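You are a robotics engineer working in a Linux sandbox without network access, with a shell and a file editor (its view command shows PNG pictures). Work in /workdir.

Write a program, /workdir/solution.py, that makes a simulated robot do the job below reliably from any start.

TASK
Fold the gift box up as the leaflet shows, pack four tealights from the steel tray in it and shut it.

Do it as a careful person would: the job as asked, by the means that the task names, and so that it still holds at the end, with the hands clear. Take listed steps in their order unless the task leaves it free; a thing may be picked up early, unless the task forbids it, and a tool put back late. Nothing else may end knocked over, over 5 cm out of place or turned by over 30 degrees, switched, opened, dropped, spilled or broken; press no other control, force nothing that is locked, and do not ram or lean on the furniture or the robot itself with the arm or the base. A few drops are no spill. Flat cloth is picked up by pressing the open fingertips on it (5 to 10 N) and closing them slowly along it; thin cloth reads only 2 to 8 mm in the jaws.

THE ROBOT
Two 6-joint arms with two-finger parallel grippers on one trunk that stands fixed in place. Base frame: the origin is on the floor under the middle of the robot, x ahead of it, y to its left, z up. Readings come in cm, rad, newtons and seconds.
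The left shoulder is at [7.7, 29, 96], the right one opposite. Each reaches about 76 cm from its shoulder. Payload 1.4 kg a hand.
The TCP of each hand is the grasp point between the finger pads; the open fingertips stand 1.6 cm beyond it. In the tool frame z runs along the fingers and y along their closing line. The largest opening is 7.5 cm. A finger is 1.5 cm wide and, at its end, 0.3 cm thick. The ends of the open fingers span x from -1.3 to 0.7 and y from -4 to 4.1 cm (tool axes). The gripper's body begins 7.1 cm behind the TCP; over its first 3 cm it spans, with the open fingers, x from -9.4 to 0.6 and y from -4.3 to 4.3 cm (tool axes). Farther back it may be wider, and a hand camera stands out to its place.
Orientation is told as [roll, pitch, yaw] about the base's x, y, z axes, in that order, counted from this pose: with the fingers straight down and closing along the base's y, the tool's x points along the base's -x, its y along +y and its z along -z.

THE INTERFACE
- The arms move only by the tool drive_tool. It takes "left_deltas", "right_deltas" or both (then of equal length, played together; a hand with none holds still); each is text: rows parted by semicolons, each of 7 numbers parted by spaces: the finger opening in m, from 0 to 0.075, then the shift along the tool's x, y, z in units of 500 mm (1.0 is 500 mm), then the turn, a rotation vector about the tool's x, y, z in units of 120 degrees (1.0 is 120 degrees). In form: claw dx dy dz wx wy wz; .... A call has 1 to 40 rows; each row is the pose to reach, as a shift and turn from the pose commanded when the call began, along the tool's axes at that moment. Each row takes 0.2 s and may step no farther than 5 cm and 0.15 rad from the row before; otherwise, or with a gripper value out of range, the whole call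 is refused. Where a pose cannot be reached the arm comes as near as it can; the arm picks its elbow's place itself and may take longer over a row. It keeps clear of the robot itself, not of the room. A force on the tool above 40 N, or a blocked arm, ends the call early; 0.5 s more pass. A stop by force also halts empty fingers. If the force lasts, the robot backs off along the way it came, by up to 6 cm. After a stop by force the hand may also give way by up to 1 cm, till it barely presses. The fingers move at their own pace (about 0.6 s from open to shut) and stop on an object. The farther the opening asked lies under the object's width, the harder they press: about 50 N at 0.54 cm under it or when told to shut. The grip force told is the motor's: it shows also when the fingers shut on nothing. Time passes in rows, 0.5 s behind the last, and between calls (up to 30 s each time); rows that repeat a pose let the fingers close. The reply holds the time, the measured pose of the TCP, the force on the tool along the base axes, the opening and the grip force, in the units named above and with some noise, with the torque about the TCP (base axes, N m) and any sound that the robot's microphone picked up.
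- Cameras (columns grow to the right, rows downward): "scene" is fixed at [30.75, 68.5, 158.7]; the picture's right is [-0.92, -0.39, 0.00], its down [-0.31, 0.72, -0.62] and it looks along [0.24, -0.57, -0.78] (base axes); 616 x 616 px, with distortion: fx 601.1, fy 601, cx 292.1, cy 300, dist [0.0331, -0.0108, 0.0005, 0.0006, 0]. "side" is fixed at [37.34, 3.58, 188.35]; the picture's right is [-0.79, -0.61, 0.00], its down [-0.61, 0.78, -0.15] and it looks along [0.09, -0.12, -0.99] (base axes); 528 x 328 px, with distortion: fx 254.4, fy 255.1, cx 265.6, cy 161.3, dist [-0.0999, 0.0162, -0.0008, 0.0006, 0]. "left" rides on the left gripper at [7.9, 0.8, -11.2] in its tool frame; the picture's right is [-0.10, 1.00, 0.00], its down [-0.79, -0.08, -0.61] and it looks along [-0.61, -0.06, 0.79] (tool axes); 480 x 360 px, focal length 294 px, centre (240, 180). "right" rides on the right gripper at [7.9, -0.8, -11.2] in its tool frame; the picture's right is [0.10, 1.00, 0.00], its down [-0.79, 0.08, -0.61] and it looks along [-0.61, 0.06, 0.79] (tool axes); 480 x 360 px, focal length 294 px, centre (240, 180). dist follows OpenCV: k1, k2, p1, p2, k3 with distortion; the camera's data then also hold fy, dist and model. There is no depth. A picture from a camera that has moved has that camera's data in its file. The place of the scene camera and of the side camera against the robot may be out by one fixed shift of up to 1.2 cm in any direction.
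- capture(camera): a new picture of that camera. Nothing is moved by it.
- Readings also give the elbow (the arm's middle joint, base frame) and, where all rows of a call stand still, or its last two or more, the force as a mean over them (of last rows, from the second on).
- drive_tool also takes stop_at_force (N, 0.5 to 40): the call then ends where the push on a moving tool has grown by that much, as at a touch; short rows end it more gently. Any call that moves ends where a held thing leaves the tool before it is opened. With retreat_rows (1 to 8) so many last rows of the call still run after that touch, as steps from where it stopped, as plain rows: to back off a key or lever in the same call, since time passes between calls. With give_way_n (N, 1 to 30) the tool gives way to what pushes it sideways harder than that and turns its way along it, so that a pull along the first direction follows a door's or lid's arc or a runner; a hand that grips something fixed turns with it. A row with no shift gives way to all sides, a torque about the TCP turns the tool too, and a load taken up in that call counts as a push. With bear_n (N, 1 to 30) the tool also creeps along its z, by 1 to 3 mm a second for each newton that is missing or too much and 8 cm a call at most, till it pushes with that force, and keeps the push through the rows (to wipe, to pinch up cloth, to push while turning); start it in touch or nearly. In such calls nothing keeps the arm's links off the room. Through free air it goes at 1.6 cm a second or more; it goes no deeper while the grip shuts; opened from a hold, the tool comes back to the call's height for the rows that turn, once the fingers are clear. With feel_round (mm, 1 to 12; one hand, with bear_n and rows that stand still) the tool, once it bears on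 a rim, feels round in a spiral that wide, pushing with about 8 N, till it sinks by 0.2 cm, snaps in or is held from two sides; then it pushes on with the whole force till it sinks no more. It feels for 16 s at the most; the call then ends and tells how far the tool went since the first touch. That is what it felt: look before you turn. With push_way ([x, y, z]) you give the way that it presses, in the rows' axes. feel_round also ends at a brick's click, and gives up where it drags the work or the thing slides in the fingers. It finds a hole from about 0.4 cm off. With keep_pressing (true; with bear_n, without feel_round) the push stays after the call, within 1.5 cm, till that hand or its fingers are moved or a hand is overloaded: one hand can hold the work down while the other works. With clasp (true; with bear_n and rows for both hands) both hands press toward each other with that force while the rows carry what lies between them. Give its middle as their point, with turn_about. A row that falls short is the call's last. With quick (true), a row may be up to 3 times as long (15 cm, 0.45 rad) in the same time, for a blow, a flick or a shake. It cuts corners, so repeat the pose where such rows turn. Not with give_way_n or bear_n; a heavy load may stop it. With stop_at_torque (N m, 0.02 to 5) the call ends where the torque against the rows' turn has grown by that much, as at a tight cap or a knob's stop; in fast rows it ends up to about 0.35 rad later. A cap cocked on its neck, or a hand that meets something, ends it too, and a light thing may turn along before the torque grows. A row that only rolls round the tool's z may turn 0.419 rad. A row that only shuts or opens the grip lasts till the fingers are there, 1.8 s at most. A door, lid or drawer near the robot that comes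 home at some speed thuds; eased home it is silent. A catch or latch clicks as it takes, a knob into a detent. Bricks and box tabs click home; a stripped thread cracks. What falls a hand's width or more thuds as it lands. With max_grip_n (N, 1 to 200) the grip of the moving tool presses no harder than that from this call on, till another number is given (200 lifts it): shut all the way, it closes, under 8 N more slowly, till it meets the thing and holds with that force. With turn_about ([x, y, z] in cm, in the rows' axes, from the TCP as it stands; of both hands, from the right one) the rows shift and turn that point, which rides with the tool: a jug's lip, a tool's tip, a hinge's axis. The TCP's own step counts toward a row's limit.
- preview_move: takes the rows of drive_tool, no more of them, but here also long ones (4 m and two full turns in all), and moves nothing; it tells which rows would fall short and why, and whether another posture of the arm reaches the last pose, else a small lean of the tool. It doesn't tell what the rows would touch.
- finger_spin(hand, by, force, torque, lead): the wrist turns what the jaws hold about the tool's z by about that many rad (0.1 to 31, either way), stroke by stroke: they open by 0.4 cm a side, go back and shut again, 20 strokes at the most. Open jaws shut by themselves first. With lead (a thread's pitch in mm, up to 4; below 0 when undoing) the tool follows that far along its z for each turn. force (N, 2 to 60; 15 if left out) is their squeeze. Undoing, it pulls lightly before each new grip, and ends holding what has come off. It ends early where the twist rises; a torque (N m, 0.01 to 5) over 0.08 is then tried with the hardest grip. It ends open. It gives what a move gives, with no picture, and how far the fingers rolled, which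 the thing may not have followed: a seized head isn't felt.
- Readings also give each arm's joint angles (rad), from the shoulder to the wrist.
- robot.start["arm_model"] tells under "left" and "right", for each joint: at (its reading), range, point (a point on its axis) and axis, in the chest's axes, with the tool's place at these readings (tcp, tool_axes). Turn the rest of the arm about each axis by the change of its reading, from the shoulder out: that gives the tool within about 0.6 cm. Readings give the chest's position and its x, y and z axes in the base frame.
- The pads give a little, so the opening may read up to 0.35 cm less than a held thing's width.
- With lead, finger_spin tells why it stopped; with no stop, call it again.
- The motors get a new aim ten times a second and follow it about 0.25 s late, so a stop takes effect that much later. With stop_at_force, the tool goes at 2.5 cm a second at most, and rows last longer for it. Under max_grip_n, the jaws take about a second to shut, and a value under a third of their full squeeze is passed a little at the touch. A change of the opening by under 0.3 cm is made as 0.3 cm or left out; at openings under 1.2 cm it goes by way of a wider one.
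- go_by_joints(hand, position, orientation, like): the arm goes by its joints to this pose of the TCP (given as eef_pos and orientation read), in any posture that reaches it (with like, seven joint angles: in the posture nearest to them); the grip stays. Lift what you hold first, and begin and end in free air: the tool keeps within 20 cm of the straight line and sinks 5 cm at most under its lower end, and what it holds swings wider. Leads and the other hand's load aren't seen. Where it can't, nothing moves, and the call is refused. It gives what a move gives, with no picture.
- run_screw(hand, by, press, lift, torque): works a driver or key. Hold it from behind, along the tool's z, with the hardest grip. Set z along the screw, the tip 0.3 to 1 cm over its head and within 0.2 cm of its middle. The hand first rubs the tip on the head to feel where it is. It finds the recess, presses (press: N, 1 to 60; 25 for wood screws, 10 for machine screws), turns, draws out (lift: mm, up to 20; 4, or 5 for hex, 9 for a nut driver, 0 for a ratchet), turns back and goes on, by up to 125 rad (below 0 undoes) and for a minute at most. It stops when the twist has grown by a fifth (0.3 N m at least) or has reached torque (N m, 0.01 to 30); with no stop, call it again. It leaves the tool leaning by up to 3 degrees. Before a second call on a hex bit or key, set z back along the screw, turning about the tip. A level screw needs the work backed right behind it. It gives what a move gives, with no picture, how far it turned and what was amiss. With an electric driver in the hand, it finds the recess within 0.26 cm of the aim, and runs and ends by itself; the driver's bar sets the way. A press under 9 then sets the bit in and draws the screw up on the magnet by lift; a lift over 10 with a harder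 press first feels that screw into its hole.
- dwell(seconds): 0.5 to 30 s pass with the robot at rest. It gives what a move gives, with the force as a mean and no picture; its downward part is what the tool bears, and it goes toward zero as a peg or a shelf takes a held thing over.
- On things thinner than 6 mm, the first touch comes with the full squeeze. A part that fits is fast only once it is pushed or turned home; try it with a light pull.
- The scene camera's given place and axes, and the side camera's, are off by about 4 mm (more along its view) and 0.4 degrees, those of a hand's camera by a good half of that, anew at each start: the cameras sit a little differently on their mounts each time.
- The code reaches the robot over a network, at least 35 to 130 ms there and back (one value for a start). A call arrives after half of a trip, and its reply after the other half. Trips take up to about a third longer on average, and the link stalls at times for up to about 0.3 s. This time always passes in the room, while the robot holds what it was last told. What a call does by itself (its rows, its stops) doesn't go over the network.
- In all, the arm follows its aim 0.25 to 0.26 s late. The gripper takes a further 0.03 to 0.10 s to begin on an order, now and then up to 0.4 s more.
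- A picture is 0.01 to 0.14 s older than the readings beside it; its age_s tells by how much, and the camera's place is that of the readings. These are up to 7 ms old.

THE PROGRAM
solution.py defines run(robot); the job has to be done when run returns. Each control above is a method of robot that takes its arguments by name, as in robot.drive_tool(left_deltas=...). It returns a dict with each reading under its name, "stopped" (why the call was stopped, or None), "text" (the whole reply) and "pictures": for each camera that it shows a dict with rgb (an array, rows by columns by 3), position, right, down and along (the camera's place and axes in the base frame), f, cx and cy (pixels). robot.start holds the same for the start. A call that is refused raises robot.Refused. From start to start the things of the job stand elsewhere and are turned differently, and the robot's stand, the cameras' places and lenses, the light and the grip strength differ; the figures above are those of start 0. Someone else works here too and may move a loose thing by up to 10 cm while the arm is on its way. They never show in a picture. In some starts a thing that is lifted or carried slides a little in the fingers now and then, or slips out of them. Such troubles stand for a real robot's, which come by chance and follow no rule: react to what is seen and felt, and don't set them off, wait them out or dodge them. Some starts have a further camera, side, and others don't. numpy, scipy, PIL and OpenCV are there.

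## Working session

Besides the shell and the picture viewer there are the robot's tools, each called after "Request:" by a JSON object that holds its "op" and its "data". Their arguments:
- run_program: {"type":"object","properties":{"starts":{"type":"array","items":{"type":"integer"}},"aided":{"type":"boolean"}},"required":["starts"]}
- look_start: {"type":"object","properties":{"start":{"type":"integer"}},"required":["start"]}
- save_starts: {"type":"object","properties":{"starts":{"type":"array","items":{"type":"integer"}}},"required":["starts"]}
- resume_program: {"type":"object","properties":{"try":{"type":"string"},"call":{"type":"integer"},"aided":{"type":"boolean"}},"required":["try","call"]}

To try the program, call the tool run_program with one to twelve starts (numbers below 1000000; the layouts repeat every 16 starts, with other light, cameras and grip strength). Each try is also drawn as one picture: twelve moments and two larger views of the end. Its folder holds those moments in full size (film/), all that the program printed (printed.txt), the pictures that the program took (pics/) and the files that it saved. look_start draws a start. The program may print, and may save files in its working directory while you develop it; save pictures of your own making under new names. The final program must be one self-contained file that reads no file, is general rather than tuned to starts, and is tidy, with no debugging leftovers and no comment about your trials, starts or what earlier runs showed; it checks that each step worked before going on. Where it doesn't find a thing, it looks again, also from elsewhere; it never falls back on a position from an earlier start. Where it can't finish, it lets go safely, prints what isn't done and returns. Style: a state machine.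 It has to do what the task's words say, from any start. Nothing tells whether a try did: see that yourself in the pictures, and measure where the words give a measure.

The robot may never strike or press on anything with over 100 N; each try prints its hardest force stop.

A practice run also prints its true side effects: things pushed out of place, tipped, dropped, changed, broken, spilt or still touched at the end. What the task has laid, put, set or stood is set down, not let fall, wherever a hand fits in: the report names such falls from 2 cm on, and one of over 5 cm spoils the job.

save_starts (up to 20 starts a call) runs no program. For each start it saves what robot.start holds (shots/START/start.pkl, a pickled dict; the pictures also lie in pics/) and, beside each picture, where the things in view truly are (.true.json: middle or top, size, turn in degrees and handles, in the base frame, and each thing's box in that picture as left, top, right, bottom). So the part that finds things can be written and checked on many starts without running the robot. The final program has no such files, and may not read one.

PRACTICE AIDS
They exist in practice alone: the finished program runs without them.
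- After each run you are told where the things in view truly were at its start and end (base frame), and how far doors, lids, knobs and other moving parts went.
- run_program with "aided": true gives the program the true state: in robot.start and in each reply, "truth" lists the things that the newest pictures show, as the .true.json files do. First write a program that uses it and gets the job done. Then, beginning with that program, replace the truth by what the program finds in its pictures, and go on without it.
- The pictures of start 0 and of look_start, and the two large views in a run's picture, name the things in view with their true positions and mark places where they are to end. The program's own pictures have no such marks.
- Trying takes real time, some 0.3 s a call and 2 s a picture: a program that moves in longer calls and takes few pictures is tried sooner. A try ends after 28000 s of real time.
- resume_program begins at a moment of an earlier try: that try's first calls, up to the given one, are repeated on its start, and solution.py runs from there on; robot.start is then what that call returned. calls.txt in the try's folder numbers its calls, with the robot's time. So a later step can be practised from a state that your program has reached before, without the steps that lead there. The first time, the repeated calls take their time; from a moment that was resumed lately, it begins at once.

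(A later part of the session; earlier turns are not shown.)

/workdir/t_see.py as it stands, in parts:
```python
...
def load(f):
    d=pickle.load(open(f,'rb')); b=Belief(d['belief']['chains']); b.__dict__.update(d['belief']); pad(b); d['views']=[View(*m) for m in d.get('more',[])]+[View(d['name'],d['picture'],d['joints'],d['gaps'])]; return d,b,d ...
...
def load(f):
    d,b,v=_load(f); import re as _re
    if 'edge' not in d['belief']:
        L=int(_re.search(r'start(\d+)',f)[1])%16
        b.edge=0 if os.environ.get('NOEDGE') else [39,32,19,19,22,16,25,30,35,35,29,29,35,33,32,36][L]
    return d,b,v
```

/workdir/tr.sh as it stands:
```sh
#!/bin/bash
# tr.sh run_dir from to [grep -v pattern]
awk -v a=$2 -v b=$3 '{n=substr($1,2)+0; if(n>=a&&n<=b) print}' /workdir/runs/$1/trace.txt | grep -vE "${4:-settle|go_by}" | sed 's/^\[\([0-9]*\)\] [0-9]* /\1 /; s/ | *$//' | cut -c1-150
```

```bash
cd /workdir && python sm.py 117 | cut -c1-2500
```

```text
## 117_start48 |first@26 42:s+=10 52:s+=20 64:s+=63 |far@64 91:s-=21 103:s-=80 113:s-=91 |near@113 141:s+=88 |front_ears@141 167:fe+=90 185:s-=80,fe-=95 207:s-=92 |front@207 254:fr=14 278:fr=50,rim=27(50),in=28(2) |roll_front@278 298!click 304:fr=90,rim=91(80),in=90(99) |back_ears@304 330:be+=86 349:be-=93 |wings@351 378:w-=21(26) 389:w-=81 399:w-=97 429:w+=15 439:w+=67 447:w+=98 |flap@447 480:fl=18(23) 492:fl=56 |pack@492 496:fr=97? 507:fr=96(90) 553:be-=94(87) |lid@574 596:bk=12? 612:bk=42?,lid=10 |shut_lid@612 621:rim=97(81),bk=91,lid=63 631:lid=90,fl=64(84) |return_tray@631 |finish@656
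  END None call 658 t 1090 real 1275 in=98 rim=82 | 41.6 8.3 178
## 117_start49 |first@26 44:s+=19 54:s+=69 |far@54 84:s-=21 96:s-=81 106:s-=90 |near@106 135:s+=90 |front_ears@135 171:fe+=88 190:s-=81,fe-=98 211:s-=92 |front@211 358:fr=14 383:fr=52,rim=21(37),in=19(2) |roll_front@383 404!click 411:fr=90,rim=91(82),in=90(98),fe-=98(90) |back_ears@411 447:be+=87 466:be-=96 |wings@468 486:w-=23 498:w-=81 508:w-=95 536:w+=13 546:w+=27 559:w+=65 569:w+=99 |flap@569 600:fl=16(24) 612:fl=57 |pack@612 616:fr=98? 629:fr=97(90) 657:be-=96(88) !!Stopped r7 held thing left tool;  in pack/set_tealight/carry_tealight !!Failed no more tealights are to be seen in pack/spare_tealight !!Failed no more tealights are to be seen in pack/spare_tealight !!Failed no more tealights are to be seen in pack/spare_tealight !!Failed no more tealights are to be seen in pack/spare_tealight !!Failed no more tealights are to be seen in pack/spare_tealight !!Failed no more tealights are to be seen in pack/spare_tealight
  END pack call 822 t 1190 real 1376 bk=0 fr=90 in=97 be-=88 fe-=90 w-=96 s-=92 lid=-0 fl=57 be+=88 fe+=90 w+=98 s+=90 rim=82 | 41.0 7.8 180
## 117_start50 |first@27 45:s+=22 57:s+=81 |far@57 84:s+=91,be+=-16(-31) |near@84 95:fe+=-30(-12) 113:s-=21 144:s-=67 160:s-=93,fe-=-15(-33) |front_ears@160 185:s+=80,fe+=96 204:s-=88,fe-=89 215:s+=91 |front@215 411:fr=16 435:fr=53,rim=20(41),in=25(6) |roll_front@435 469!click 475:fr=89,rim=89(81),in=90(98),fe+=100(90) |back_ears@475 504:be+=102 522:be-=89 |wings@524 553:w+=21 564:w+=82 573:w+=95 591:w-=22 602:w-=71 629:w-=98 |flap@629 !!Failed tray's rim is not between fingers in raise_flap/tray_is_aside/slide_tray 759:fl=21 771:fl=58 |pack@771 837:be-=90(73) |lid@857 879:be-=88(79) 910:fr=83(90),bk=10 919:rim=82,bk=43?,lid=8 |shut_lid@919 926:bk=90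,lid=65,fe-=101(90) 936:lid=94,fl=66(85) |return_tray@936 947!F !!Stopped r5 force on tool passed i in return_tray/slide_tray/move 972:lid=87(95) |finish@972
  END None call 974 t 1461 real 1760 in=98 rim=81 | 37.0 -5.8 3
## 117_start51 |first@26 44:s-=20 56:s-=79 |far@56 85:s-=90 |near@85 112:s+=20 124:s+=68 140:s+=88 |front_ears@140 165:fe+=88 183:s-=76,fe-=94 205:s-=90 |front@205 221:fr=15 245:fr=56(50),rim=27(48),in=27(2) |roll_front@245 270!click 276:fr=91,rim=91(81),in=90(98) |back_ears@276 312:be+=86 331:be-=88 |wings@333 350:w-=20 362:w-=80 372:w-=96 390:w+=23 401:w+=71 409:w+=95 |flap@409 430:fl=14(23) 461:fl=29(39) 473:fl=48(53) |pack@473 489:fr=98(90) |lid@558 584:bk=11? 590:fr=91 600:lid=2(13)LOST !!Lost box is not where it was in raise_lid/sweep_lid/look 619:bk=36,lid=10? 625:lid=10(54),fl=49(114)LOST !!Lost box is not where it was in raise_lid/lift_by_wing/look |shut_lid@635 |lid@644 |shut_lid@644 652:bk=91,lid=64 662:lid=88(95),fl=64(85),s-=96(91) |return_tray@662 |finish@686
  END None call 688 t 1045 real 1248 in=98 rim=81 | 37.5 6.6 -179
## 117_start52 |first@28 45:s-=20 57:s-=82 |far@57 84:s-=93,fe-=-16(-35) |near@84 114:s+=20 125:s+=67 142:s+=90 |front_ears@142 168:fe+=89 187:s-=81,fe-=96 209:s-=92 |front@209 258:fr=14 283:fr=51,rim=23(40),in=23(5) |roll_front@283 310!click 316:fr=90,rim=91(80),in=90(99),fe-=96(90) |back_ears@316 352:be+=83 372:be-=100 |wings@374 401:w-=21 412:w-=81 422:w-=95 440:w+=23 451:w+=68 459:w+=95 |flap@459 480:fl=16(24) 492:fl=54 |pack@492 529:fr=96(90) 557:be-=100(93) |lid@577 602:bk=13? 618:bk=42?,lid=8 |shut_lid@618 627:bk=91,lid=64,be+=82(90) 637:lid=88(95),fl=64(85) |return_tray@637 661:rim=99(80) |finish@661
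  END None call 663 t 1001 real 1199 in=99 rim=80 | 37.1 9.1 180
## 117_start53 |first@27 90:s-=19 102:s-=77 |far@102 131:s-=93 |near@131 159:s+=21 169:s+=70 196:s+=89 |front_ears@196 222:fe+=89 240:s-=80,fe-=93 262:s-=93 |front@262 279:fr=17 305:fr=53,rim=23(46),in=25(2) |roll_front@305 327!F 333:fr=90,rim=90(81),in=90(98) |back_ears@333 360:be+=86 379:be-=94 |wings@381 399:w-=16 411:w-=80 421:w-=95 . 439:w+=22 451:w+=71 459:w+=96 |flap@459 480:fl=16(23) 492:fl=56 |pack@492 |lid@578 602:bk=13? 618:rim=73(82),bk=42?,lid=9 |shut_lid@618 627:bk=91,lid=64,fe-=87? 637:lid=89(95),fl=65(85) |return_tray@643 !!Failed tray is not where it was in return_tray/slide_tray !!Failed tray is not where it was in return_tray/slide_tray !!Failed tray is not where it was in return_tray/slide_tray !!Failed tray is not where it was in return_tray/slide_tray !!Failed tray is not where it was in return_tray/slide_tray !!Failed tray is not where it was in return_tray/slide_tray !!Failed tray is not where it was in return_tray/slide_tray
  END return_tray call 691 t 1076 real 1264 bk=88 fr=90 in=97 be-=90 fe-=90 w-=96 s-=91 lid=95 fl=85 be+=89 fe+=90 w+=94 s+=90 rim=82 | 36.9 10.0 -178
## 117_start54 |first@26 44:s-=20 56:s-=80 |far@56 83:s-=88 |near@83 120:s+=15 130:s+=66 148:s+=87 |front_ears@148 185:fe+=90 203:s-=77,fe-=94 225:s-=88 |front@225 243:fr=14 268:fr=51,rim=25(45),in=23(2) |roll_front@268 289!click 295:fr=91,rim=91(81),in=90(98) |back_ears@295 329:be+=84 347:be-=87 |wings@349 385:fr=97(90) !!Failed wing- does not stay up in raise_wings/fold_up 540:w-=21 569:w-=80 579:w-=95 622:w+=20 633:w+=68 643:w+=97 |flap@643 674:fl=16(23) 686:fl=53 |pack@686 |lid@768 792:bk=13? 798:fr=91 808:rim=72(83),in=97,bk=41?,lid=11 |shut_lid@808 816:bk=91,lid=63 826:lid=90(95),fl=67(84) |return_tray@832 |finish@857
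  END None call 859 t 1348 real 1543 | 37.8 13.3 -178
## 117_start55 |first@26 52:s+=7 62:s+=25 72:s+=71 |far@72 102:s-=6 112:s-=25 124:s-=81 153:s-=91 |near@153 180:s+=87 |front_ears@180 206:fe+=89 224:s-=78,fe-=93 246:s-=91 |front@246 263:fr=14 288:fr=53,rim=19(36),in=18(2) |roll_front@288 314!click 320:fr=90,rim=91(82),in=90(97) |back_ears@320 346:be+=87 366:be-=91 |wings@368 384:w-=11 394:w-=32 406:w-=76 416:w-=94 446:w+=13 456:w+=26 468:w+=65 478:w+=97 |flap@478 486:fr=96(90) 512:fl=16(23) 525:fl=54 |pack@525 611:be-=86 |lid@611 634:bk=11? 640:rim=98(82) 650:bk=42?,lid=10 |shut_lid@650 659:bk=91,lid=63 669:lid=89(95),fl=70(83) |return_tray@669 |finish@692
  END None call 694 t 1062 real 1241 | 39.4 8.9 -179
## 117_start56 |first@27 47:s+=12 56:s+=24 68:s+=67 |far@68 112:s-=18(23) 123:s-=81 132:s-=91,fe-=-16(-32) |near@132 159:s+=88 |front_ears@159 184:fe+=90 204:s-=81,fe-=98 225:s-=94 |front@225 242:fr=13 267:fr=52,rim=22(39),in=22(2) |roll_front@267 298!click 304:fr=90,rim=92(80),in=90(99),fe-=99(90) |back_ears@304 331:be+=80 350:be-=94 |wings@352 370:w-=20 381:w-=81 390:w-=96 421:w+=14 432:w+=29 444:w+=69(64) 454:w+=97 |flap@454 488:fl=17(24) 500:fl=57 |pack@500 504:fr=96? 517:fe-=105(90) |lid@586 609:bk=9? 615:fr=91 625:bk=41?,lid=9 |shut_lid@625 634:rim=98(80),bk=91,lid=65,be+=76(90) 644:lid=89(95),fl=66(85) |return_tray@644 |finish@668
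  END None call 670 t 1036 real 1234 in=99 rim=80 | 41.2 10.2 178
## 117_start57 |first@27 45:s+=13 54:s+=26 65:s+=67 |far@65 93:s-=19 103:s-=80 112:s-=91 |near@112 141:s+=89 |front_ears@141 166:fe+=89 186:s-=79,fe-=93 208:s-=92 |front@208 225:fr=14 250:fr=52,rim=24(47),in=25(2) |roll_front@250 282!click 288:fr=90,rim=91(81),in=90(98) |back_ears@288 315:be+=82 335:be-=96 |wings@337 355:w-=20 367:w-=80 377:w-=97 405:w+=16 417:w+=67 426:w+=94 |flap@426 474:fl=14(23) 486:fl=54 |pack@486 490:fr=97? 523:fr=96(90) 553:be-=97(85) |lid@572 597:bk=10? 613:bk=42?,lid=9 |shut_lid@613 622:bk=91,lid=61,be+=80(90) 632:lid=89(95),fl=64(85) |return_tray@632 659:rim=100(80) |finish@659
  END None call 661 t 1005 real 1175 in=99 rim=80 | 41.4 9.0 178
## 117_start58 |first@26 44:s+=17 54:s+=69 |far@54 82:s-=21 94:s-=81 104:s-=92 |near@104 134:s+=89 |front_ears@134 159:fe+=89 179:s-=80,fe-=93 201:s-=92 |front@201 251:fr=13 276:fr=56(50),rim=27(44),in=28(2) |roll_front@276 305!click 311:fr=91,rim=91(80),in=90(99) |back_ears@311 337:be+=88 356:be-=96 |wings@358 374:w-=19(24) 387:w-=80 396:w-=96 424:w+=18 436:w+=66 446:w+=96 |flap@446 481:fl=18(24) 493:fl=55 |pack@493 !!Stopped r7 held thing left tool;  in pack/set_tealight/carry_tealight 573:be-=96(90) |lid@592 614:bk=14? 630:bk=42?,lid=9 |shut_lid@630 638:rim=97(80),bk=90,lid=61 648:lid=90(95),fl=68(85) |return_tray@648 |finish@671
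  END None call 673 t 1084 real 1249 in=99 rim=80 | 38.1 9.3 -180
## 117_start59 |first@27 44:s+=6 55:s+=13 63:s+=34 73:s+=72 |far@73 103:s-=6 113:s-=25 125:s-=79 135:s-=92,fe-=-16(-31) |near@135 165:s+=82,fe+=-16(-1) 193:s+=88,fe+=-32(-10) |front_ears@193 218:fe+=88 237:s-=81,fe-=98 258:s-=92 |front@258 276:fr=16 300:fr=52,rim=22(41),in=22(2) |roll_front@300 323!F 329:fr=90,rim=91(81),in=90(98),fe-=98(90) |back_ears@329 364:be+=88 383:be-=92 |wings@385 402:w-=21 414:w-=80 424:w-=97 442:fr=96? 452:w+=22 462:w+=68 471:w+=96 |flap@471 492:fl=16(23) 504:fl=57 |pack@504 521:fr=98(90) 569:be-=92(84) 590:be-=85 |lid@590 613:bk=14? 629:bk=42?,lid=10 |shut_lid@629 636:bk=91,lid=60 646:lid=86(95),fl=65(85) 650:s+=94 |return_tray@652 675:rim=97(81) |finish@675
  END None call 677 t 1078 real 1253 in=98 rim=81 | 39.1 11.7 -179
```

```bash
cd /workdir && cat src/*.py > solution.py && sed -n '/== pack/,$p' runs/117_start49/log.txt | cut -c1-150 | head -70; echo; sed -n '/== return_tray/,$p' runs/117_start53/log.txt | cut -c1-150 | head -20
```

```text
== pack (call 612, t 1007, real 1217)
[616] lights_in_box ri 206/163 x1 box -0.0 -0.2 -0 z0.4 | fr=98~2(90?)
[616] lights_in_box lights 0/4
[619] spare_tealight lights 4/4 -0.3,0.5 -0.3,0.5 -0.6,0.4 -0.5,0.5
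[621] take_tealight lights 3/4 -0.7,0.4 -0.6,0.3 -0.9,0.3
[623] take_tealight lights 3/4 -0.7,0.5 -0.6,0.4 -0.6,0.3
[629] set_tealight ri 55/56 x1 box -0.0 0.1 -0 z0.5 | fr=97~2(90)* fe-=98~8(90)*
[629] set_tealight lights 1/4 -0.3,-1.0
== pack (call 635, t 1034, real 1242)
[638] lights_in_box ri 195/164 x1 box 0.1 -0.1 -0 z0.4 |
[638] lights_in_box lights 1/4 0.1,-0.2
[641] spare_tealight lights 3/4 -0.2,0.5 -0.5,0.4 -0.4,0.5
[643] take_tealight lights 3/4 -0.2,0.1 -0.2,0.0 -0.3,0.0
[645] take_tealight lights 2/4 -0.8,0.5 -0.8,0.2
[649] set_tealight ri 59/68 x2 box 0.1 -0.2 -0 z0.4 | fr=97~2(90)* fe-=98~9(90)*
[649] set_tealight lights 1/4 0.3,-0.0
== pack (call 654, t 1057, real 1265)
[657] lights_in_box ri 192/163 x1 box 0.3 -0.2 -0 z0.4 | be-=96~2(88)*
[657] lights_in_box lights 2/4 0.2,-0.3 0.2,-0.4
[660] spare_tealight lights 2/4 -0.8,0.5 -0.6,0.6
[662] take_tealight lights 2/4 -0.1,0.2 0.0,0.2
[664] take_tealight lights 2/4 -0.5,0.2 -0.6,0.3
   [668] set_tealight/carry_tealight !! ['stopped in row 7 (right hand): the held thing left the tool']
TROUBLE Stopped stopped in row 7 (right hand): the held thing left the tool; the commanded pose is now the measured one in pack/set_tealight/carry_tea
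== pack (call 670, t 1074, real 1279)
[673] lights_in_box ri 176/159 x1 box 0.5 -0.6 -0 z0.4 | be-=96~2(88)*
[673] lights_in_box lights 2/4 0.4,-0.7 0.4,-0.7
[676] spare_tealight lights 1/4 -0.3,0.4
[678] take_tealight lights 1/4 -0.3,-0.0
[680] take_tealight lights 1/4 -0.6,0.1
[686] set_tealight ri 108/117 x1 box 0.2 -0.3 0 z0.4 | fr=96~2(90)* fe-=98~9(90)* be-=96~3(88)*
[686] set_tealight lights 1/4 0.3,-0.2
== pack (call 691, t 1098, real 1302)
[694] lights_in_box ri 188/161 x1 box 0.3 -0.3 0 z0.4 | be-=95~3(88)*
[694] lights_in_box lights 3/4 0.3,-0.3 0.2,-0.4 0.2,-0.5
[697] spare_tealight lights 0/4
[700] spare_tealight lights 0/4
[703] spare_tealight lights 2/4 0.1,-0.8 0.0,-1.1
[706] spare_tealight lights 3/4 0.8,-0.0 0.8,-0.0 0.8,-0.1
[709] spare_tealight lights 0/4
[712] spare_tealight lights 0/4
TROUBLE Failed no more tealights are to be seen in pack/spare_tealight
== pack (call 713, t 1113, real 1315)
[716] lights_in_box ri 186/161 x1 box 0.3 -0.2 0 z0.4 | w-=99~3(96)
[716] lights_in_box lights 3/4 0.6,0.1 0.3,-0.2 0.3,-0.3
[719] spare_tealight lights 0/4
[722] spare_tealight lights 0/4
[725] spare_tealight lights 2/4 -0.0,-1.1 -0.1,-1.4
[728] spare_tealight lights 3/4 0.5,-0.3 0.6,-0.3 0.6,-0.4
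[731] spare_tealight lights 0/4
[734] spare_tealight lights 0/4
TROUBLE Failed no more tealights are to be seen in pack/spare_tealight
== pack (call 735, t 1129, real 1327)
[738] lights_in_box ri 192/162 x1 box 0.4 -0.2 -0 z0.4 | be-=91~2(88)
[738] lights_in_box lights 3/4 0.5,-0.0 0.4,-0.3 0.4,-0.3
[741] spare_tealight lights 0/4
[744] spare_tealight lights 0/4
[747] spare_tealight lights 2/4 0.0,-1.0 -0.1,-1.2
[750] spare_tealight lights 3/4 0.6,-0.1 0.6,-0.1 0.6,-0.1
[753] spare_tealight lights 0/4
[756] spare_tealight lights 0/4
TROUBLE Failed no more tealights are to be seen in pack/spare_tealight
== pack (call 757, t 1144, real 1340)
[760] lights_in_box ri 192/162 x1 box 0.4 -0.3 0 z0.4 |
[760] lights_in_box lights 3/4 0.6,0.1 0.3,-0.3 0.3,-0.4
[763] spare_tealight lights 0/4
[766] spare_tealight lights 0/4
[769] spare_tealight lights 2/4 0.1,-0.8 0.0,-1.1
[772] spare_tealight lights 3/4 0.6,0.0 0.7,-0.0 0.7,-0.0
[775] spare_tealight lights 0/4

== return_tray (call 643, t 1035, real 1230)
[646] tray 38.3 -40.0 0 true ([38.7, -40.3], 179.0)
[649] tray None true ([38.7, -40.3], 179.0)
TROUBLE Failed the tray is not where it was in return_tray/slide_tray
== return_tray (call 650, t 1042, real 1236)
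[653] tray 38.3 -40.0 0 true ([38.7, -40.3], 179.0)
[656] tray None true ([38.7, -40.3], 179.0)
TROUBLE Failed the tray is not where it was in return_tray/slide_tray
== return_tray (call 657, t 1048, real 1241)
[660] tray 38.3 -40.0 0 true ([38.7, -40.3], 179.0)
[663] tray None true ([38.7, -40.3], 179.0)
TROUBLE Failed the tray is not where it was in return_tray/slide_tray
== return_tray (call 664, t 1054, real 1246)
[667] tray 38.3 -40.0 0 true ([38.7, -40.3], 179.0)
[670] tray None true ([38.7, -40.3], 179.0)
TROUBLE Failed the tray is not where it was in return_tray/slide_tray
== return_tray (call 671, t 1060, real 1251)
[674] tray 38.3 -40.0 0 true ([38.7, -40.3], 179.0)
[677] tray None true ([38.7, -40.3], 179.0)
TROUBLE Failed the tray is not where it was in return_tray/slide_tray
```

```bash
cd /workdir && cat src/c_pictures.py
```

```text
# ---------------------------------------------------------------- pictures

# Kinds of edges: card before the table, card before card, the dark cut face, and a crease.
FREE, BACKED, CUT, CREASE = range(4)
TWIN_CREASES = [NAMES.index("rim"), NAMES.index("inner")]  # too close together to be told apart


class View:
    """A picture with its lens, and the arm readings that go with it."""

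    def __init__(self, name, picture, joints, gaps):
        self.name, self.joints, self.gaps, self.slot = name, joints, gaps, 0
        self.rgb = picture["rgb"]
        axes = np.c_[picture["right"], picture["down"], picture["along"]]
        self.told = pose(Rotation.from_matrix(axes).as_matrix(), picture["position"])
        self.focal = np.array([picture["f"], picture.get("fy", picture["f"])])
        self.centre = np.array([picture["cx"], picture["cy"]]) - 0.5
        self.dist = picture.get("dist")
        light = np.log(cv2.GaussianBlur(self.rgb.astype(np.float32), (0, 0), 0.7) + 8)
        # Red over blue, red over green and brightness, all as logarithms.
        self.tones = np.dstack([light[..., 0] - light[..., 2], light[..., 0] - light[..., 1],
                                light.mean(-1)])
        self.card = self.card_tone()
        self.grid = np.dstack(np.mgrid[3:self.rgb.shape[0]:6, 3:self.rgb.shape[1]:6][::-1])
        self.arms = np.zeros(self.rgb.shape[:2], np.float32)  # 1 where the robot is in the way

    def card_tone(self):
        tones = self.tones.reshape(-1, 3)[::7]
        warm, red, bright = tones.T
        brown = (warm > 0.25) & (warm < 0.85) & (red > 0.08) & (red < 0.33) & (bright > 4.3)
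        if brown.sum() < 30:
            return np.array([0.48, 0.18, 5.0])
        tone = np.array([np.percentile(warm[brown], 70, method="nearest"), 0, 0])
        for _ in range(3):
            tone = np.median(tones[brown & (np.abs(warm - tone[0]) < 0.09)], 0)
        return tone

    def is_card(self, tones, margin=0.15):
        warm, red, bright = np.moveaxis(tones - self.card, -1, 0)
        return (warm > -margin) & (warm < 0.35) & (np.abs(red - 0.02) < 0.11) & (bright > -1.3)

    def card_or_table(self, tones):
        """1 for card, -1 for anything else that is as bright, 0 for what is dark."""
        return np.where(self.is_card(tones), 1.0, -1.0 * (tones[..., 2] > self.card[2] - 0.4))

    def is_grey(self, tones):
        warm, _, bright = np.moveaxis(tones - self.card, -1, 0)
        return (bright < -0.45) & (warm < -0.15)

    def distortion(self, xy):
        k1, k2, p1, p2, k3 = self.dist
        x, y = xy[..., 0], xy[..., 1]
        r = np.minimum(x * x + y * y, 3.0)
        gain = k1 * r + k2 * r ** 2 + k3 * r ** 3
        return np.stack([x * gain + 2 * p1 * x * y + p2 * (r + 2 * x * x),
                         y * gain + p1 * (r + 2 * y * y) + 2 * p2 * x * y], -1)

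    def project(self, camera, points):
        local = apply(inverse(camera), points)
        xy = local[..., :2] / np.maximum(local[..., 2:], 1e-3)
        if self.dist is not None:
            xy = xy + self.distortion(xy)
        return np.where(local[..., 2:] > 1, xy * self.focal + self.centre, -1e4)

    def rays(self, camera, pixels):
        seen = xy = (np.asarray(pixels, float) - self.centre) / self.focal
        if self.dist is not None:
            for _ in range(8):
                xy = seen - self.distortion(xy)
        return xy @ camera[:3, :2].T + camera[:3, 2]

    def inside(self, pixels, margin=4):
        size = np.array(self.rgb.shape[1::-1])
        return ((pixels > margin) & (pixels < size - 1 - margin)).all(-1)

    def sample(self, pixels, layer=None):
        pixels = pixels.astype(np.float32)
        return cv2.remap(self.tones if layer is None else layer, pixels[..., 0], pixels[..., 1],
                         cv2.INTER_LINEAR, borderMode=cv2.BORDER_REPLICATE)

    def chart(self, camera, grid):
        """The tones at a grid of points, and which of those lie in the picture."""
        pixels = self.project(camera, grid)
        return self.sample(pixels), self.inside(pixels)

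    def card_edges(self, camera, poses):
        """The card's edges and creases that should show: points, pixels, outward normals in the
        picture, panel indices, kinds, and pixels per cm."""
        parts = [(apply(poses[name], panel.samples), panel.tangents @ poses[name][:3, :3].T,
                  np.tile(poses[name][:3, 2], (len(panel.samples), 1)), panel.on_crease,
                  np.full(len(panel.samples), i)) for i, (name, panel) in enumerate(PANELS.items())]
        parts = [np.concatenate(part) for part in zip(*parts)]
        shown = self.inside(self.project(camera, parts[0]), 6)
        points, tangents, faces, creased, index = (part[shown] for part in parts)
        sight, outward = points - camera[:3, 3], np.cross(tangents, faces)
        scales = self.focal[0] / (sight @ camera[:3, 2])
        facing = -(sight * outward).sum(1) / np.linalg.norm(np.cross(sight, tangents), axis=1)
        from_above = (sight * faces).sum(1) < 0
        cut = ~creased & (facing * CARD * scales > 1.6)
        height = np.select([cut, creased & from_above], [0.5, 1], from_above != (facing > 0))
        points = points + faces * CARD * height[:, None]
        pixels = self.project(camera, points)
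        along = self.project(camera, points + 0.05 * tangents) - pixels
        along /= np.linalg.norm(along, axis=1)[:, None] + 1e-9
        normals = np.c_[-along[:, 1], along[:, 0]] * np.where(from_above, 1, -1)[:, None]
        steps = np.array([np.where(cut, 0, np.where(creased, -0.3 * scales, -1)),
                          np.full(len(cut), 2.5), np.full(len(cut), 5.0)])
        probes = (pixels + steps[..., None] * normals).reshape(-1, 2)
        hit, depth = (a.reshape(3, -1) for a in first_hits(poses, camera[:3, 3], self.rays(camera, probes)))
        kinds = np.select([
            (hit[0] != index) | (depth[0] < self.focal[0] / scales - 1.5),
            cut & (hit[1] != PARENTS[index]) & ((hit[2] < 0) | (depth[2] > depth[0] + 0.6) | (hit[2] == index)),
            (hit[1] < 0) & (hit[2] < 0),
            (hit[1] >= 0) & (hit[2] >= 0) & (depth[1] > depth[0] + 2),
            creased & from_above & (hit[2] == PARENTS[index]) & (scales > 6) & ~np.isin(index, TWIN_CREASES)],
            [-1, CUT, FREE, BACKED, CREASE], -1)
        keep = kinds >= 0
        if keep.any():
            keep &= self.sample(pixels[None], self.arms)[0] < 0.5
        return [a[keep] for a in (points, pixels, normals, index, kinds, scales)]

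    def find_edges(self, pixels, normals, kinds, scales, reach):
        """How far along its normal each edge is found, and whether it is found."""
        steps = np.arange(-reach - 12, reach + 12.01, 0.5)
        lines = pixels[:, None] + steps[:, None] * normals[:, None]
        along = (np.c_[-normals[:, 1], normals[:, 0]] * np.clip(0.15 * scales, 0.75, 3)[:, None])[:, None]
        strips = np.array([self.sample(lines + k * along) for k in (-2, -1, 0, 1, 2)])
        tones, free = strips.mean(0), self.sample(lines, self.arms) < 0.5
        bends = np.abs(strips[:3, ..., 2] - 2 * strips[1:4, ..., 2] + strips[2:, ..., 2]).mean(0)
        rows, middle = np.arange(len(pixels))[:, None], np.arange(24, len(steps) - 24)

        def at(offset, layer=tones):
            return layer[rows, middle + np.round(2 * np.reshape(offset, (-1, 1))).astype(int)]

        near, far, change = (at(-3) + at(-2)) / 2, (at(3) + at(2)) / 2, at(1) - at(-1)
        onto_table = self.is_card(near) & (near[..., 0] - far[..., 0] > 0.1)
        width = np.clip(np.where(kinds == CUT, 0.27, 0.45) * scales, 2.5, 12)
        before, after = at(-width), at(width)
        dip = (np.minimum(before, after) - (at(-width / 3) + at(0) + at(width / 3)) / 3)[..., 2]
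        flutes = (sum(at(width * k / 6, bends) for k in range(-2, 3)) / 5
                  - np.maximum(at(-width, bends), at(width, bends)) - 0.04)
        score = at(0, free) * np.choose(kinds[:, None], [
            onto_table * (np.maximum(change[..., 2], -0.5 * change[..., 2]) + 0.5 * (near - far)[..., 0]
                          - 0.3 * change[..., 0]),
            (self.is_card(near) & self.is_card(far)) * np.abs(change[..., 2]) * 1.4,
            (self.is_card(before) | self.is_card(after)) * (0.6 * np.maximum(dip, 0) + 1.5 * np.maximum(flutes, 0)),
            (self.is_card(before) & self.is_card(after) & (dip < 0.3)) * dip * 3])
        steps = steps[middle]
        best = np.argmax(score * (1 - 0.4 * (steps / reach) ** 2), 1)
        peak = np.clip(best, 1, len(steps) - 2)
        a, b, c = (score[rows[:, 0], peak + k] for k in (-1, 0, 1))
        fine = np.clip(0.5 * (c - a) / np.maximum(2 * b - a - c, 1e-6), -0.5, 0.5)
        return steps[peak] + 0.5 * fine, (best == peak) & (b > 0.1)

    def on_level(self, camera, pixels, height):
        """Where the pixels' rays meet a level plane."""
        rays = self.rays(camera, pixels)
        return camera[:3, 3] + rays * (height - camera[2, 3]) / np.minimum(rays[..., 2:], -0.05)

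    def find_tealights(self, camera, height):
        """The middles of pale discs of wax in pink rings, the wax lying at that height."""
        warm, red, _ = np.moveaxis(self.tones, -1, 0)
        pink = (red > 0.4) & (red > warm + 0.03)
        labels, count = ndimage.label(ndimage.binary_fill_holes(pink) & ~pink)
        middles = []
        for i, window in enumerate(ndimage.find_objects(labels)):
            rows, columns = np.nonzero(labels[window] == i + 1)
            if len(rows) < 6:
                continue
            pixels = np.c_[columns + window[1].start, rows + window[0].start]
            points = self.on_level(camera, pixels, height)
            radii = 2 * np.sqrt(np.maximum(np.linalg.eigvalsh(np.cov(points[:, :2].T)), 0))
            if radii[0] > 0.65 * radii[1] and 0.8 < radii.mean() < 2.0:
                middles.append(self.ranged(camera, points.mean(0)))
        return middles

    def ranged(self, camera, middle):
        """From near by, the width of a disc of wax tells best how far along the line of sight it lies."""
        sight = middle - camera[:3, 3]
        if np.linalg.norm(sight) > 32:
            return middle
        across, steps = np.cross([0, 0, 1], sight), np.linspace(-2, 2, 161)
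        line = self.project(camera, middle + steps[:, None] * across / np.linalg.norm(across))
        green = self.sample(line[None], self.rgb[..., 1].astype(np.float32))[0]
        wax, ring = np.median(green[np.abs(steps) < 1]), np.median(green[np.abs(steps) > 1.6])
        pale = np.clip(2 * (green - ring) / max(wax - ring, 1) - 0.5, 0, 1)
        share = WAX_WIDTH / (np.maximum(pale, np.abs(steps) < 0.8).sum() * 0.025)
        return camera[:3, 3] + sight * share if abs(share - 1) < 0.1 else middle

    def find_fingertip(self, expected):
        """The end of a dark finger that enters the picture from below, or None."""
        left, top = np.round(expected).astype(int) - 16
        bright = self.tones[top:top + 40, left:left + 33, 2]
        dark, ground = np.percentile(bright[-6:], 20), np.median(bright[:8])
        if ground - dark < 0.7 or bright[:5].min() < ground - 0.35:
            return None
        labels, _ = ndimage.label(np.exp(bright) < (np.exp(dark) + np.exp(ground)) / 2)
        rows, columns = np.nonzero(labels == np.bincount(labels[-1][labels[-1] > 0]).argmax())
        end = columns[rows <= rows.min() + 3]
        if np.ptp(end) > 13:
            return None
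        return np.array([left + end.mean(), top + rows.min() - 0.5])


# ---------------------------------------------------------------- finding shapes on the table

CELL = 0.5  # the side of a chart's cell
TRAY_SIZE, TRAY_HALF, TRAY_RIM, TRAY_FLOOR = (17.0, 19.0), 9.0, 1.2, 0.4
WAX, WAX_WIDTH = 2.1, 2.81  # of a tealight: how high over the table its wax lies, and how wide


def level_grid(middle, half, height):
    steps = np.arange(-round(half / CELL), round(half / CELL) + 1) * CELL
    x, y = np.meshgrid(middle[0] + steps, middle[1] + steps)
    return np.dstack([x, y, np.full_like(x, height)])


def stencil(polygons, half):
    """A chart that is 1 inside the polygons; their origin is its middle."""
    cells = round(half / CELL)
    chart = np.zeros((2 * cells + 1, 2 * cells + 1), np.float32)
    for polygon in polygons:
        corners = np.round((np.clip(polygon, -200, 200) / CELL + cells) * 8).astype(np.int32)
        cv2.fillConvexPoly(chart, corners, 1.0, shift=3)
    return chart


def best_match(pairs, turns):
    """The shift and turn at which patterns agree best with their charts, and how well."""
    scores = 0
    for chart, pattern in pairs:
        middle = (len(pattern) // 2,) * 2
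        scores = scores + np.array([cv2.matchTemplate(chart.astype(np.float32), cv2.warpAffine(
            pattern, cv2.getRotationMatrix2D(middle, -float(turn), 1), pattern.shape), cv2.TM_CCORR)
            for turn in turns])
    k, row, column = np.unravel_index(scores.argmax(), scores.shape)
    return (np.array([column, row]) - scores.shape[1] // 2) * CELL, turns[k], scores.max()


def find_tray(view, camera, near, table):
    """The pose of a rim of the tray's size, turned by under 45 degrees from `near`, or None."""
    tones, shown = view.chart(camera, level_grid(near[:2, 3], 28, table + TRAY_RIM))
    if shown.sum() < 500:
        return None
    card = view.is_card(tones) & (tones[..., 2] > view.card[2] - 0.3)
    plain = np.median(tones[shown & (~card | card[shown].all()) & (tones[..., 2] >= np.median(tones[shown, 2]))], 0)
    odd = np.linalg.norm((tones - plain) / (0.12, 0.08, 0.6), axis=-1) * ~card
    rough = cv2.morphologyEx(tones[..., 2], cv2.MORPH_GRADIENT, np.ones((2, 2), np.uint8)) / 0.3
    steel = (np.minimum(odd, 1) + np.minimum(rough, 1)) / 2 - 0.5
    corners = np.array([(1, 1), (-1, 1), (-1, -1), (1, -1)])
    inside, outline, around = (stencil([corners * (np.array(TRAY_SIZE) / 2 + grown)], 16) for grown in (-1.1, -0.1, 0.9))
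    pattern = (outline - inside) / (outline - inside).sum() - (around - outline) / (around - outline).sum()
    offset, turn, score = best_match([(steel * shown, pattern)], np.arange(0, 180, 2))
    turn += 90 * round((azimuth(near[:, 0]) - turn) / 90)
    found = pose(rz(turn), [*near[:2, 3] + offset, table + TRAY_FLOOR])
    return found if score > 0.23 else None
```

```bash
cd /workdir && python - <<'EOF'
import pickle,cv2,numpy as np,glob
fs=['runs/117_start49/looks/lights%03d.pkl'%n for n in (660,664,676,697,700,712)]+['runs/117_start53/looks/tray%03d.pkl'%n for n in (646,649)]
ims=[pickle.load(open(f,'rb'))['picture']['rgb'][:,:,::-1] for f in fs]
ims.append(ims[0]*0)
cv2.imwrite('v/m.png',np.vstack([np.hstack(ims[i:i+3]) for i in range(0,9,3)]))
print(pickle.load(open(fs[3],'rb'))['lights'])
EOF
./tr.sh 117_start49 660 670 | cut -c1-140; grep -n "let fall\|dropped" runs/117_start49/*.txt | head
```

```text
[{'name': 'tealight', 'centre': [43.4, 10.2, 75.3], 'size': [4.9, 4.9, 2.0], 'yaw': -26.0, 'tilt': 0, 'foot_top_z': [74.3, 76.3]}, {'name': 'tealight', 'centre': [44.3, 4.7, 75.3], 'size': [4.9, 4.9, 2.0], 'yaw': 31.0, 'tilt': 0, 'foot_top_z': [74.3, 76.3]}, {'name': 'tealight', 'centre': [51.5, -37.7, 75.9], 'size': [4.9, 4.9, 2.0], 'yaw': -171.0, 'tilt': 167, 'foot_top_z': [74.3, 77.5]}, {'name': 'tealight', 'centre': [38.6, 4.6, 75.3], 'size': [4.9, 4.9, 2.0], 'yaw': 81.0, 'tilt': 0, 'foot_top_z': [74.3, 76.3]}]
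661 pack/take_tealight r -0.2,41.8,10.3 err 1.0,-0.1,-0.4 g6.4 N0 F2
663 pack/take_tealight r -4.4,42.4,4.3 err 0.4,-0.2,-0.4 g6.4 N0 F4
665 pack/take_tealight r -6.1,42.9,1.0 err 0.3,0.1,0.0 g6.4 N0 F5
667 take_tealight/grip r -6.6,42.9,0.9 err -0.1,0.1,-0.1 g4.8 N10 F3
668 set_tealight/carry_tealight r -4.4,33.3,8.1 err -7.5,29.8,0.1 g2.8 N0 F1
669 recover/let_go r -4.4,33.3,8.1 err -0.0,0.1,0.0 g4.8 N0 F1
670 let_go/rise r -5.1,33.2,11.5 err -0.7,-0.0,0.5 g4.8 N0 F2
```

View /workdir/v/m.png

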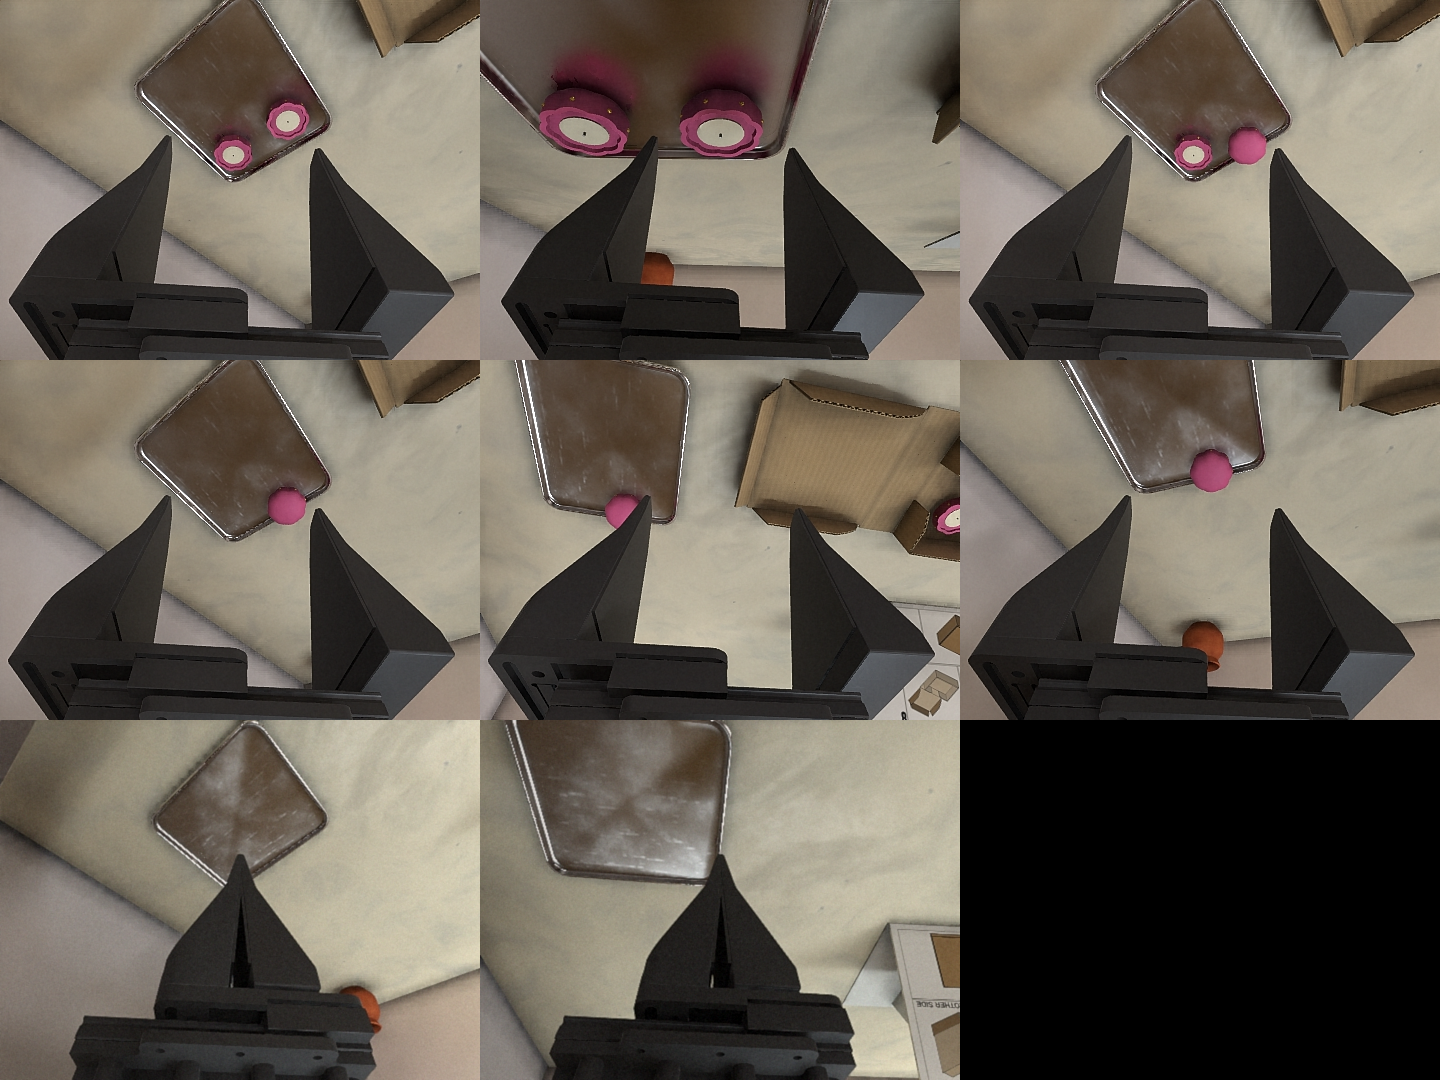

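```bash
cd /workdir && ./tr.sh 117_start49 624 692 "look|approach|spare" | cut -c1-120; cat t_tray.py; grep -h "tray None" runs/117*/log.txt | wc -l; sed -n '/== raise_flap/,/== pack/p' runs/117_start50/log.txt | cut -c1-130 | head -50
```

```text
624 pack/take_tealight r 2.8,42.7,0.9 err 0.5,0.1,-0.2 g6.4 N0 F5
625 take_tealight/settle r 1.9,42.6,1.2 err -0.3,-0.0,0.1 g6.4 N0 F3
626 take_tealight/settle r 2.1,42.5,1.2 err -0.2,-0.1,0.1 g6.4 N0 F2
627 take_tealight/grip r 2.2,42.5,1.1 err -0.1,-0.1,0.0 g4.8 N10 F1
628 set_tealight/carry_tealight r -3.3,-3.0,8.4 err -0.2,-0.3,0.4 g4.8 N10 F9
630 set_tealight/stand_tealight r -2.8,-1.9,3.1 err 0.3,0.8,-0.3 g4.8 N10 F2
631 stand_tealight/settle r -2.9,-2.5,3.3 err 0.2,0.2,-0.1 g4.8 N10 F7
632 stand_tealight/settle r -3.2,-2.8,3.3 err -0.1,-0.1,-0.1 g4.8 N10 F9
633 set_tealight/stand_tealight r -3.3,-2.7,1.2 err -0.2,0.0,0.8 g4.8 N10 F4
634 stand_tealight/grip r -3.2,-2.7,0.9 err -0.1,0.0,0.5 g6.2 N0 F2
635 set_tealight/stand_tealight r -3.5,-2.8,10.7 err -0.4,-0.1,-0.3 g6.2 N0 F2
642 pack/take_tealight r 7.1,44.5,8.9 err 1.4,-0.3,-0.6 g6.7 N0 F2
644 pack/take_tealight r 3.8,48.5,4.3 err 0.5,-0.2,-0.2 g6.7 N0 F3
646 pack/take_tealight r 3.1,50.9,1.2 err 0.1,-0.2,-0.0 g6.7 N0 F3
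647 take_tealight/grip r 2.6,51.0,1.3 err -0.4,-0.2,0.2 g4.7 N10 F3
648 set_tealight/carry_tealight r -3.4,3.1,8.4 err -0.3,-0.4,0.4 g4.7 N10 F5
650 set_tealight/stand_tealight r -3.0,3.5,3.3 err 0.5,0.4,-0.1 g4.7 N9 F2
651 stand_tealight/settle r -3.6,3.1,3.4 err -0.0,0.0,0.0 g4.7 N9 F6
652 set_tealight/stand_tealight r -3.9,2.8,1.6 err -0.3,-0.3,1.2 g4.7 N9 F5
653 stand_tealight/grip r -3.6,3.0,0.7 err -0.0,-0.1,0.3 g6.2 N0 F2 | be-=89
654 set_tealight/stand_tealight r -3.8,2.9,10.8 err -0.3,-0.2,-0.2 g6.2 N0 F2 | be-=88
661 pack/take_tealight r -0.2,41.8,10.3 err 1.0,-0.1,-0.4 g6.4 N0 F2
663 pack/take_tealight r -4.4,42.4,4.3 err 0.4,-0.2,-0.4 g6.4 N0 F4
665 pack/take_tealight r -6.1,42.9,1.0 err 0.3,0.1,0.0 g6.4 N0 F5
666 take_tealight/settle r -6.5,42.9,1.0 err -0.1,0.1,0.0 g6.4 N0 F4
667 take_tealight/grip r -6.6,42.9,0.9 err -0.1,0.1,-0.1 g4.8 N10 F3
668 set_tealight/carry_tealight r -4.4,33.3,8.1 err -7.5,29.8,0.1 g2.8 N0 F1
669 recover/let_go r -4.4,33.3,8.1 err -0.0,0.1,0.0 g4.8 N0 F1
670 let_go/rise r -5.1,33.2,11.5 err -0.7,-0.0,0.5 g4.8 N0 F2
677 pack/take_tealight r -3.2,43.8,9.3 err 0.7,-0.4,-0.2 g6.4 N0 F2
679 pack/take_tealight r -5.7,48.3,4.4 err 0.3,-0.0,-0.1 g6.4 N0 F6
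681 pack/take_tealight r -6.0,50.7,1.0 err 0.4,-0.3,-0.1 g6.4 N0 F4
682 take_tealight/settle r -6.6,50.9,1.3 err -0.3,-0.0,0.2 g6.4 N0 F4
683 take_tealight/settle r -6.6,50.9,1.3 err -0.3,-0.0,0.2 g6.4 N0 F3
684 take_tealight/grip r -6.6,50.9,1.2 err -0.2,-0.0,0.1 g4.8 N8 F3
685 set_tealight/carry_tealight r 3.0,3.3,8.1 err -0.1,-0.2,0.1 g4.8 N8 F6
687 set_tealight/stand_tealight r 3.0,3.5,3.2 err 0.3,0.6,-0.2 g4.8 N8 F2
688 stand_tealight/settle r 2.7,3.2,3.3 err -0.0,0.2,-0.1 g4.8 N8 F5
689 set_tealight/stand_tealight r 2.3,2.7,1.4 err -0.5,-0.3,1.0 g4.8 N8 F6
690 stand_tealight/grip r 2.4,2.8,0.7 err -0.4,-0.2,0.3 g6.2 N0 F4
691 set_tealight/stand_tealight r 2.3,2.8,10.9 err -0.4,-0.1,-0.1 g6.2 N0 F2 |  | 41.0 7.8 180
from t_see import *
src=''.join(open(f).read() for f in sorted(glob.glob('src/*.py'))); G={}; exec(src,G)
def outline(v,cam,x,y,yaw,z,col,im):
    c=np.array([(1,1),(-1,1),(-1,-1),(1,-1)])*(8.5,9.5); P=apply(pose(rz(yaw),(x,y,z)),np.c_[c,np.zeros(4)])
    cv2.polylines(im,[np.int32(v.project(cam,P))],True,col,1)
E_=[];ims=[]
for f in sorted(glob.glob('runs/10[5-9]*/looks/tray*.pkl')):
    d=pickle.load(open(f,'rb')); t=d['tray']
    if not t: continue
    v=G['View'](d['name'],d['picture'],None,None); m=G['find_tray'](v,d['camera'],d['near'],d['table'])
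    tag=f[5:8]+'_'+f.split('start')[1].replace('/looks/tray','_')[:-4]
    e=[9,9,9] if m is None else [*(m[:2,3]-t['centre'][:2]),(azimuth(m[:,0])-t['yaw']+45)%90-45]; E_.append(e)
    if np.hypot(*e[:2])>1.4 or abs(e[2])>4.5:
        print(tag,np.round(e,1),'tab %.1f'%d['table'],end=' | ')
        im=v.rgb[...,::-1].copy(); outline(v,d['camera'],*t['centre'][:2],t['yaw'],75.2,(0,255,0),im)
        if m is not None: outline(v,d['camera'],*m[:2,3],azimuth(m[:,0]),d['table']+1.2,(0,0,255),im)
        cv2.putText(im,tag,(3,350),0,.6,(0,255,255)); ims.append(im[:240] if 0 else im)
E_=np.array(E_); print('\n',len(E_),len(ims),'rms',np.sqrt((E_**2).mean(0)).round(2),'mean',E_.mean(0).round(2))
ims=ims[::max(1,len(ims)//12)][:12]; ims+=[ims[0]*0]*(-len(ims)%4)
cv2.imwrite('v/m.png',cv2.resize(np.vstack([np.hstack(ims[i:i+4]) for i in range(0,len(ims),4)]),None,fx=.85,fy=.85,interpolation=cv2.INTER_AREA))
9
== raise_flap (call 629, t 1038, real 1302)
[634] tray 40.0 -37.5 0 true ([39.0, -39.0], -91.0)
[637] tray 39.0 -38.0 0 true ([39.0, -39.0], -91.0)
== raise_flap (call 647, t 1057, real 1317)
[650] tray 40.8 -37.9 0 true ([40.5, -39.0], -90.0)
[653] tray 41.8 -35.9 0 true ([40.5, -39.0], -90.0)
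TROUBLE Failed the tray's rim is not between the fingers in raise_flap/tray_is_aside/slide_tray
== raise_flap (call 661, t 1071, real 1327)
[664] tray 40.8 -37.9 0 true ([40.5, -39.0], -90.0)
[667] tray 40.3 -37.9 0 true ([40.5, -39.0], -90.0)
== raise_flap (call 676, t 1086, real 1339)
[679] tray 41.3 -38.0 0 true ([41.0, -39.0], -90.0)
[682] tray 40.8 -38.0 0 true ([41.0, -39.0], -90.0)
== raise_flap (call 692, t 1102, real 1353)
[695] tray 41.7 -37.9 0 true ([41.5, -39.0], -90.0)
[698] tray 41.7 -37.9 0 true ([41.5, -39.0], -90.0)
== raise_flap (call 707, t 1117, real 1365)
[710] tray 42.1 -38.0 0 true ([41.5, -39.1], -90.0)
[713] tray 41.6 -38.0 0 true ([41.5, -39.1], -90.0)
== raise_flap (call 723, t 1132, real 1377)
[726] tray 43.6 -37.9 0 true ([42.0, -39.0], -90.0)
[729] tray 42.1 -37.9 0 true ([42.0, -39.0], -90.0)
== raise_flap (call 739, t 1149, real 1391)
[742] tray 44.1 -38.1 0 true ([43.6, -39.1], -89.0)
[746] fold_up le 199/157 x1 box -0.0 0.4 1 z0.4 |
[750] fold_up le 321/260 x1 box -0.4 0.3 0 z0.3 |
[759] fold_up le 362/276 x1 box -0.6 0.4 0 z0.3 | fl=21~2(24)
[771] fold_up le 324/266 x7 box -0.6 0.5 0 z0.3 | fl=58~2(57) be+=107~3(102)
== pack (call 771, t 1201, real 1448)
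```

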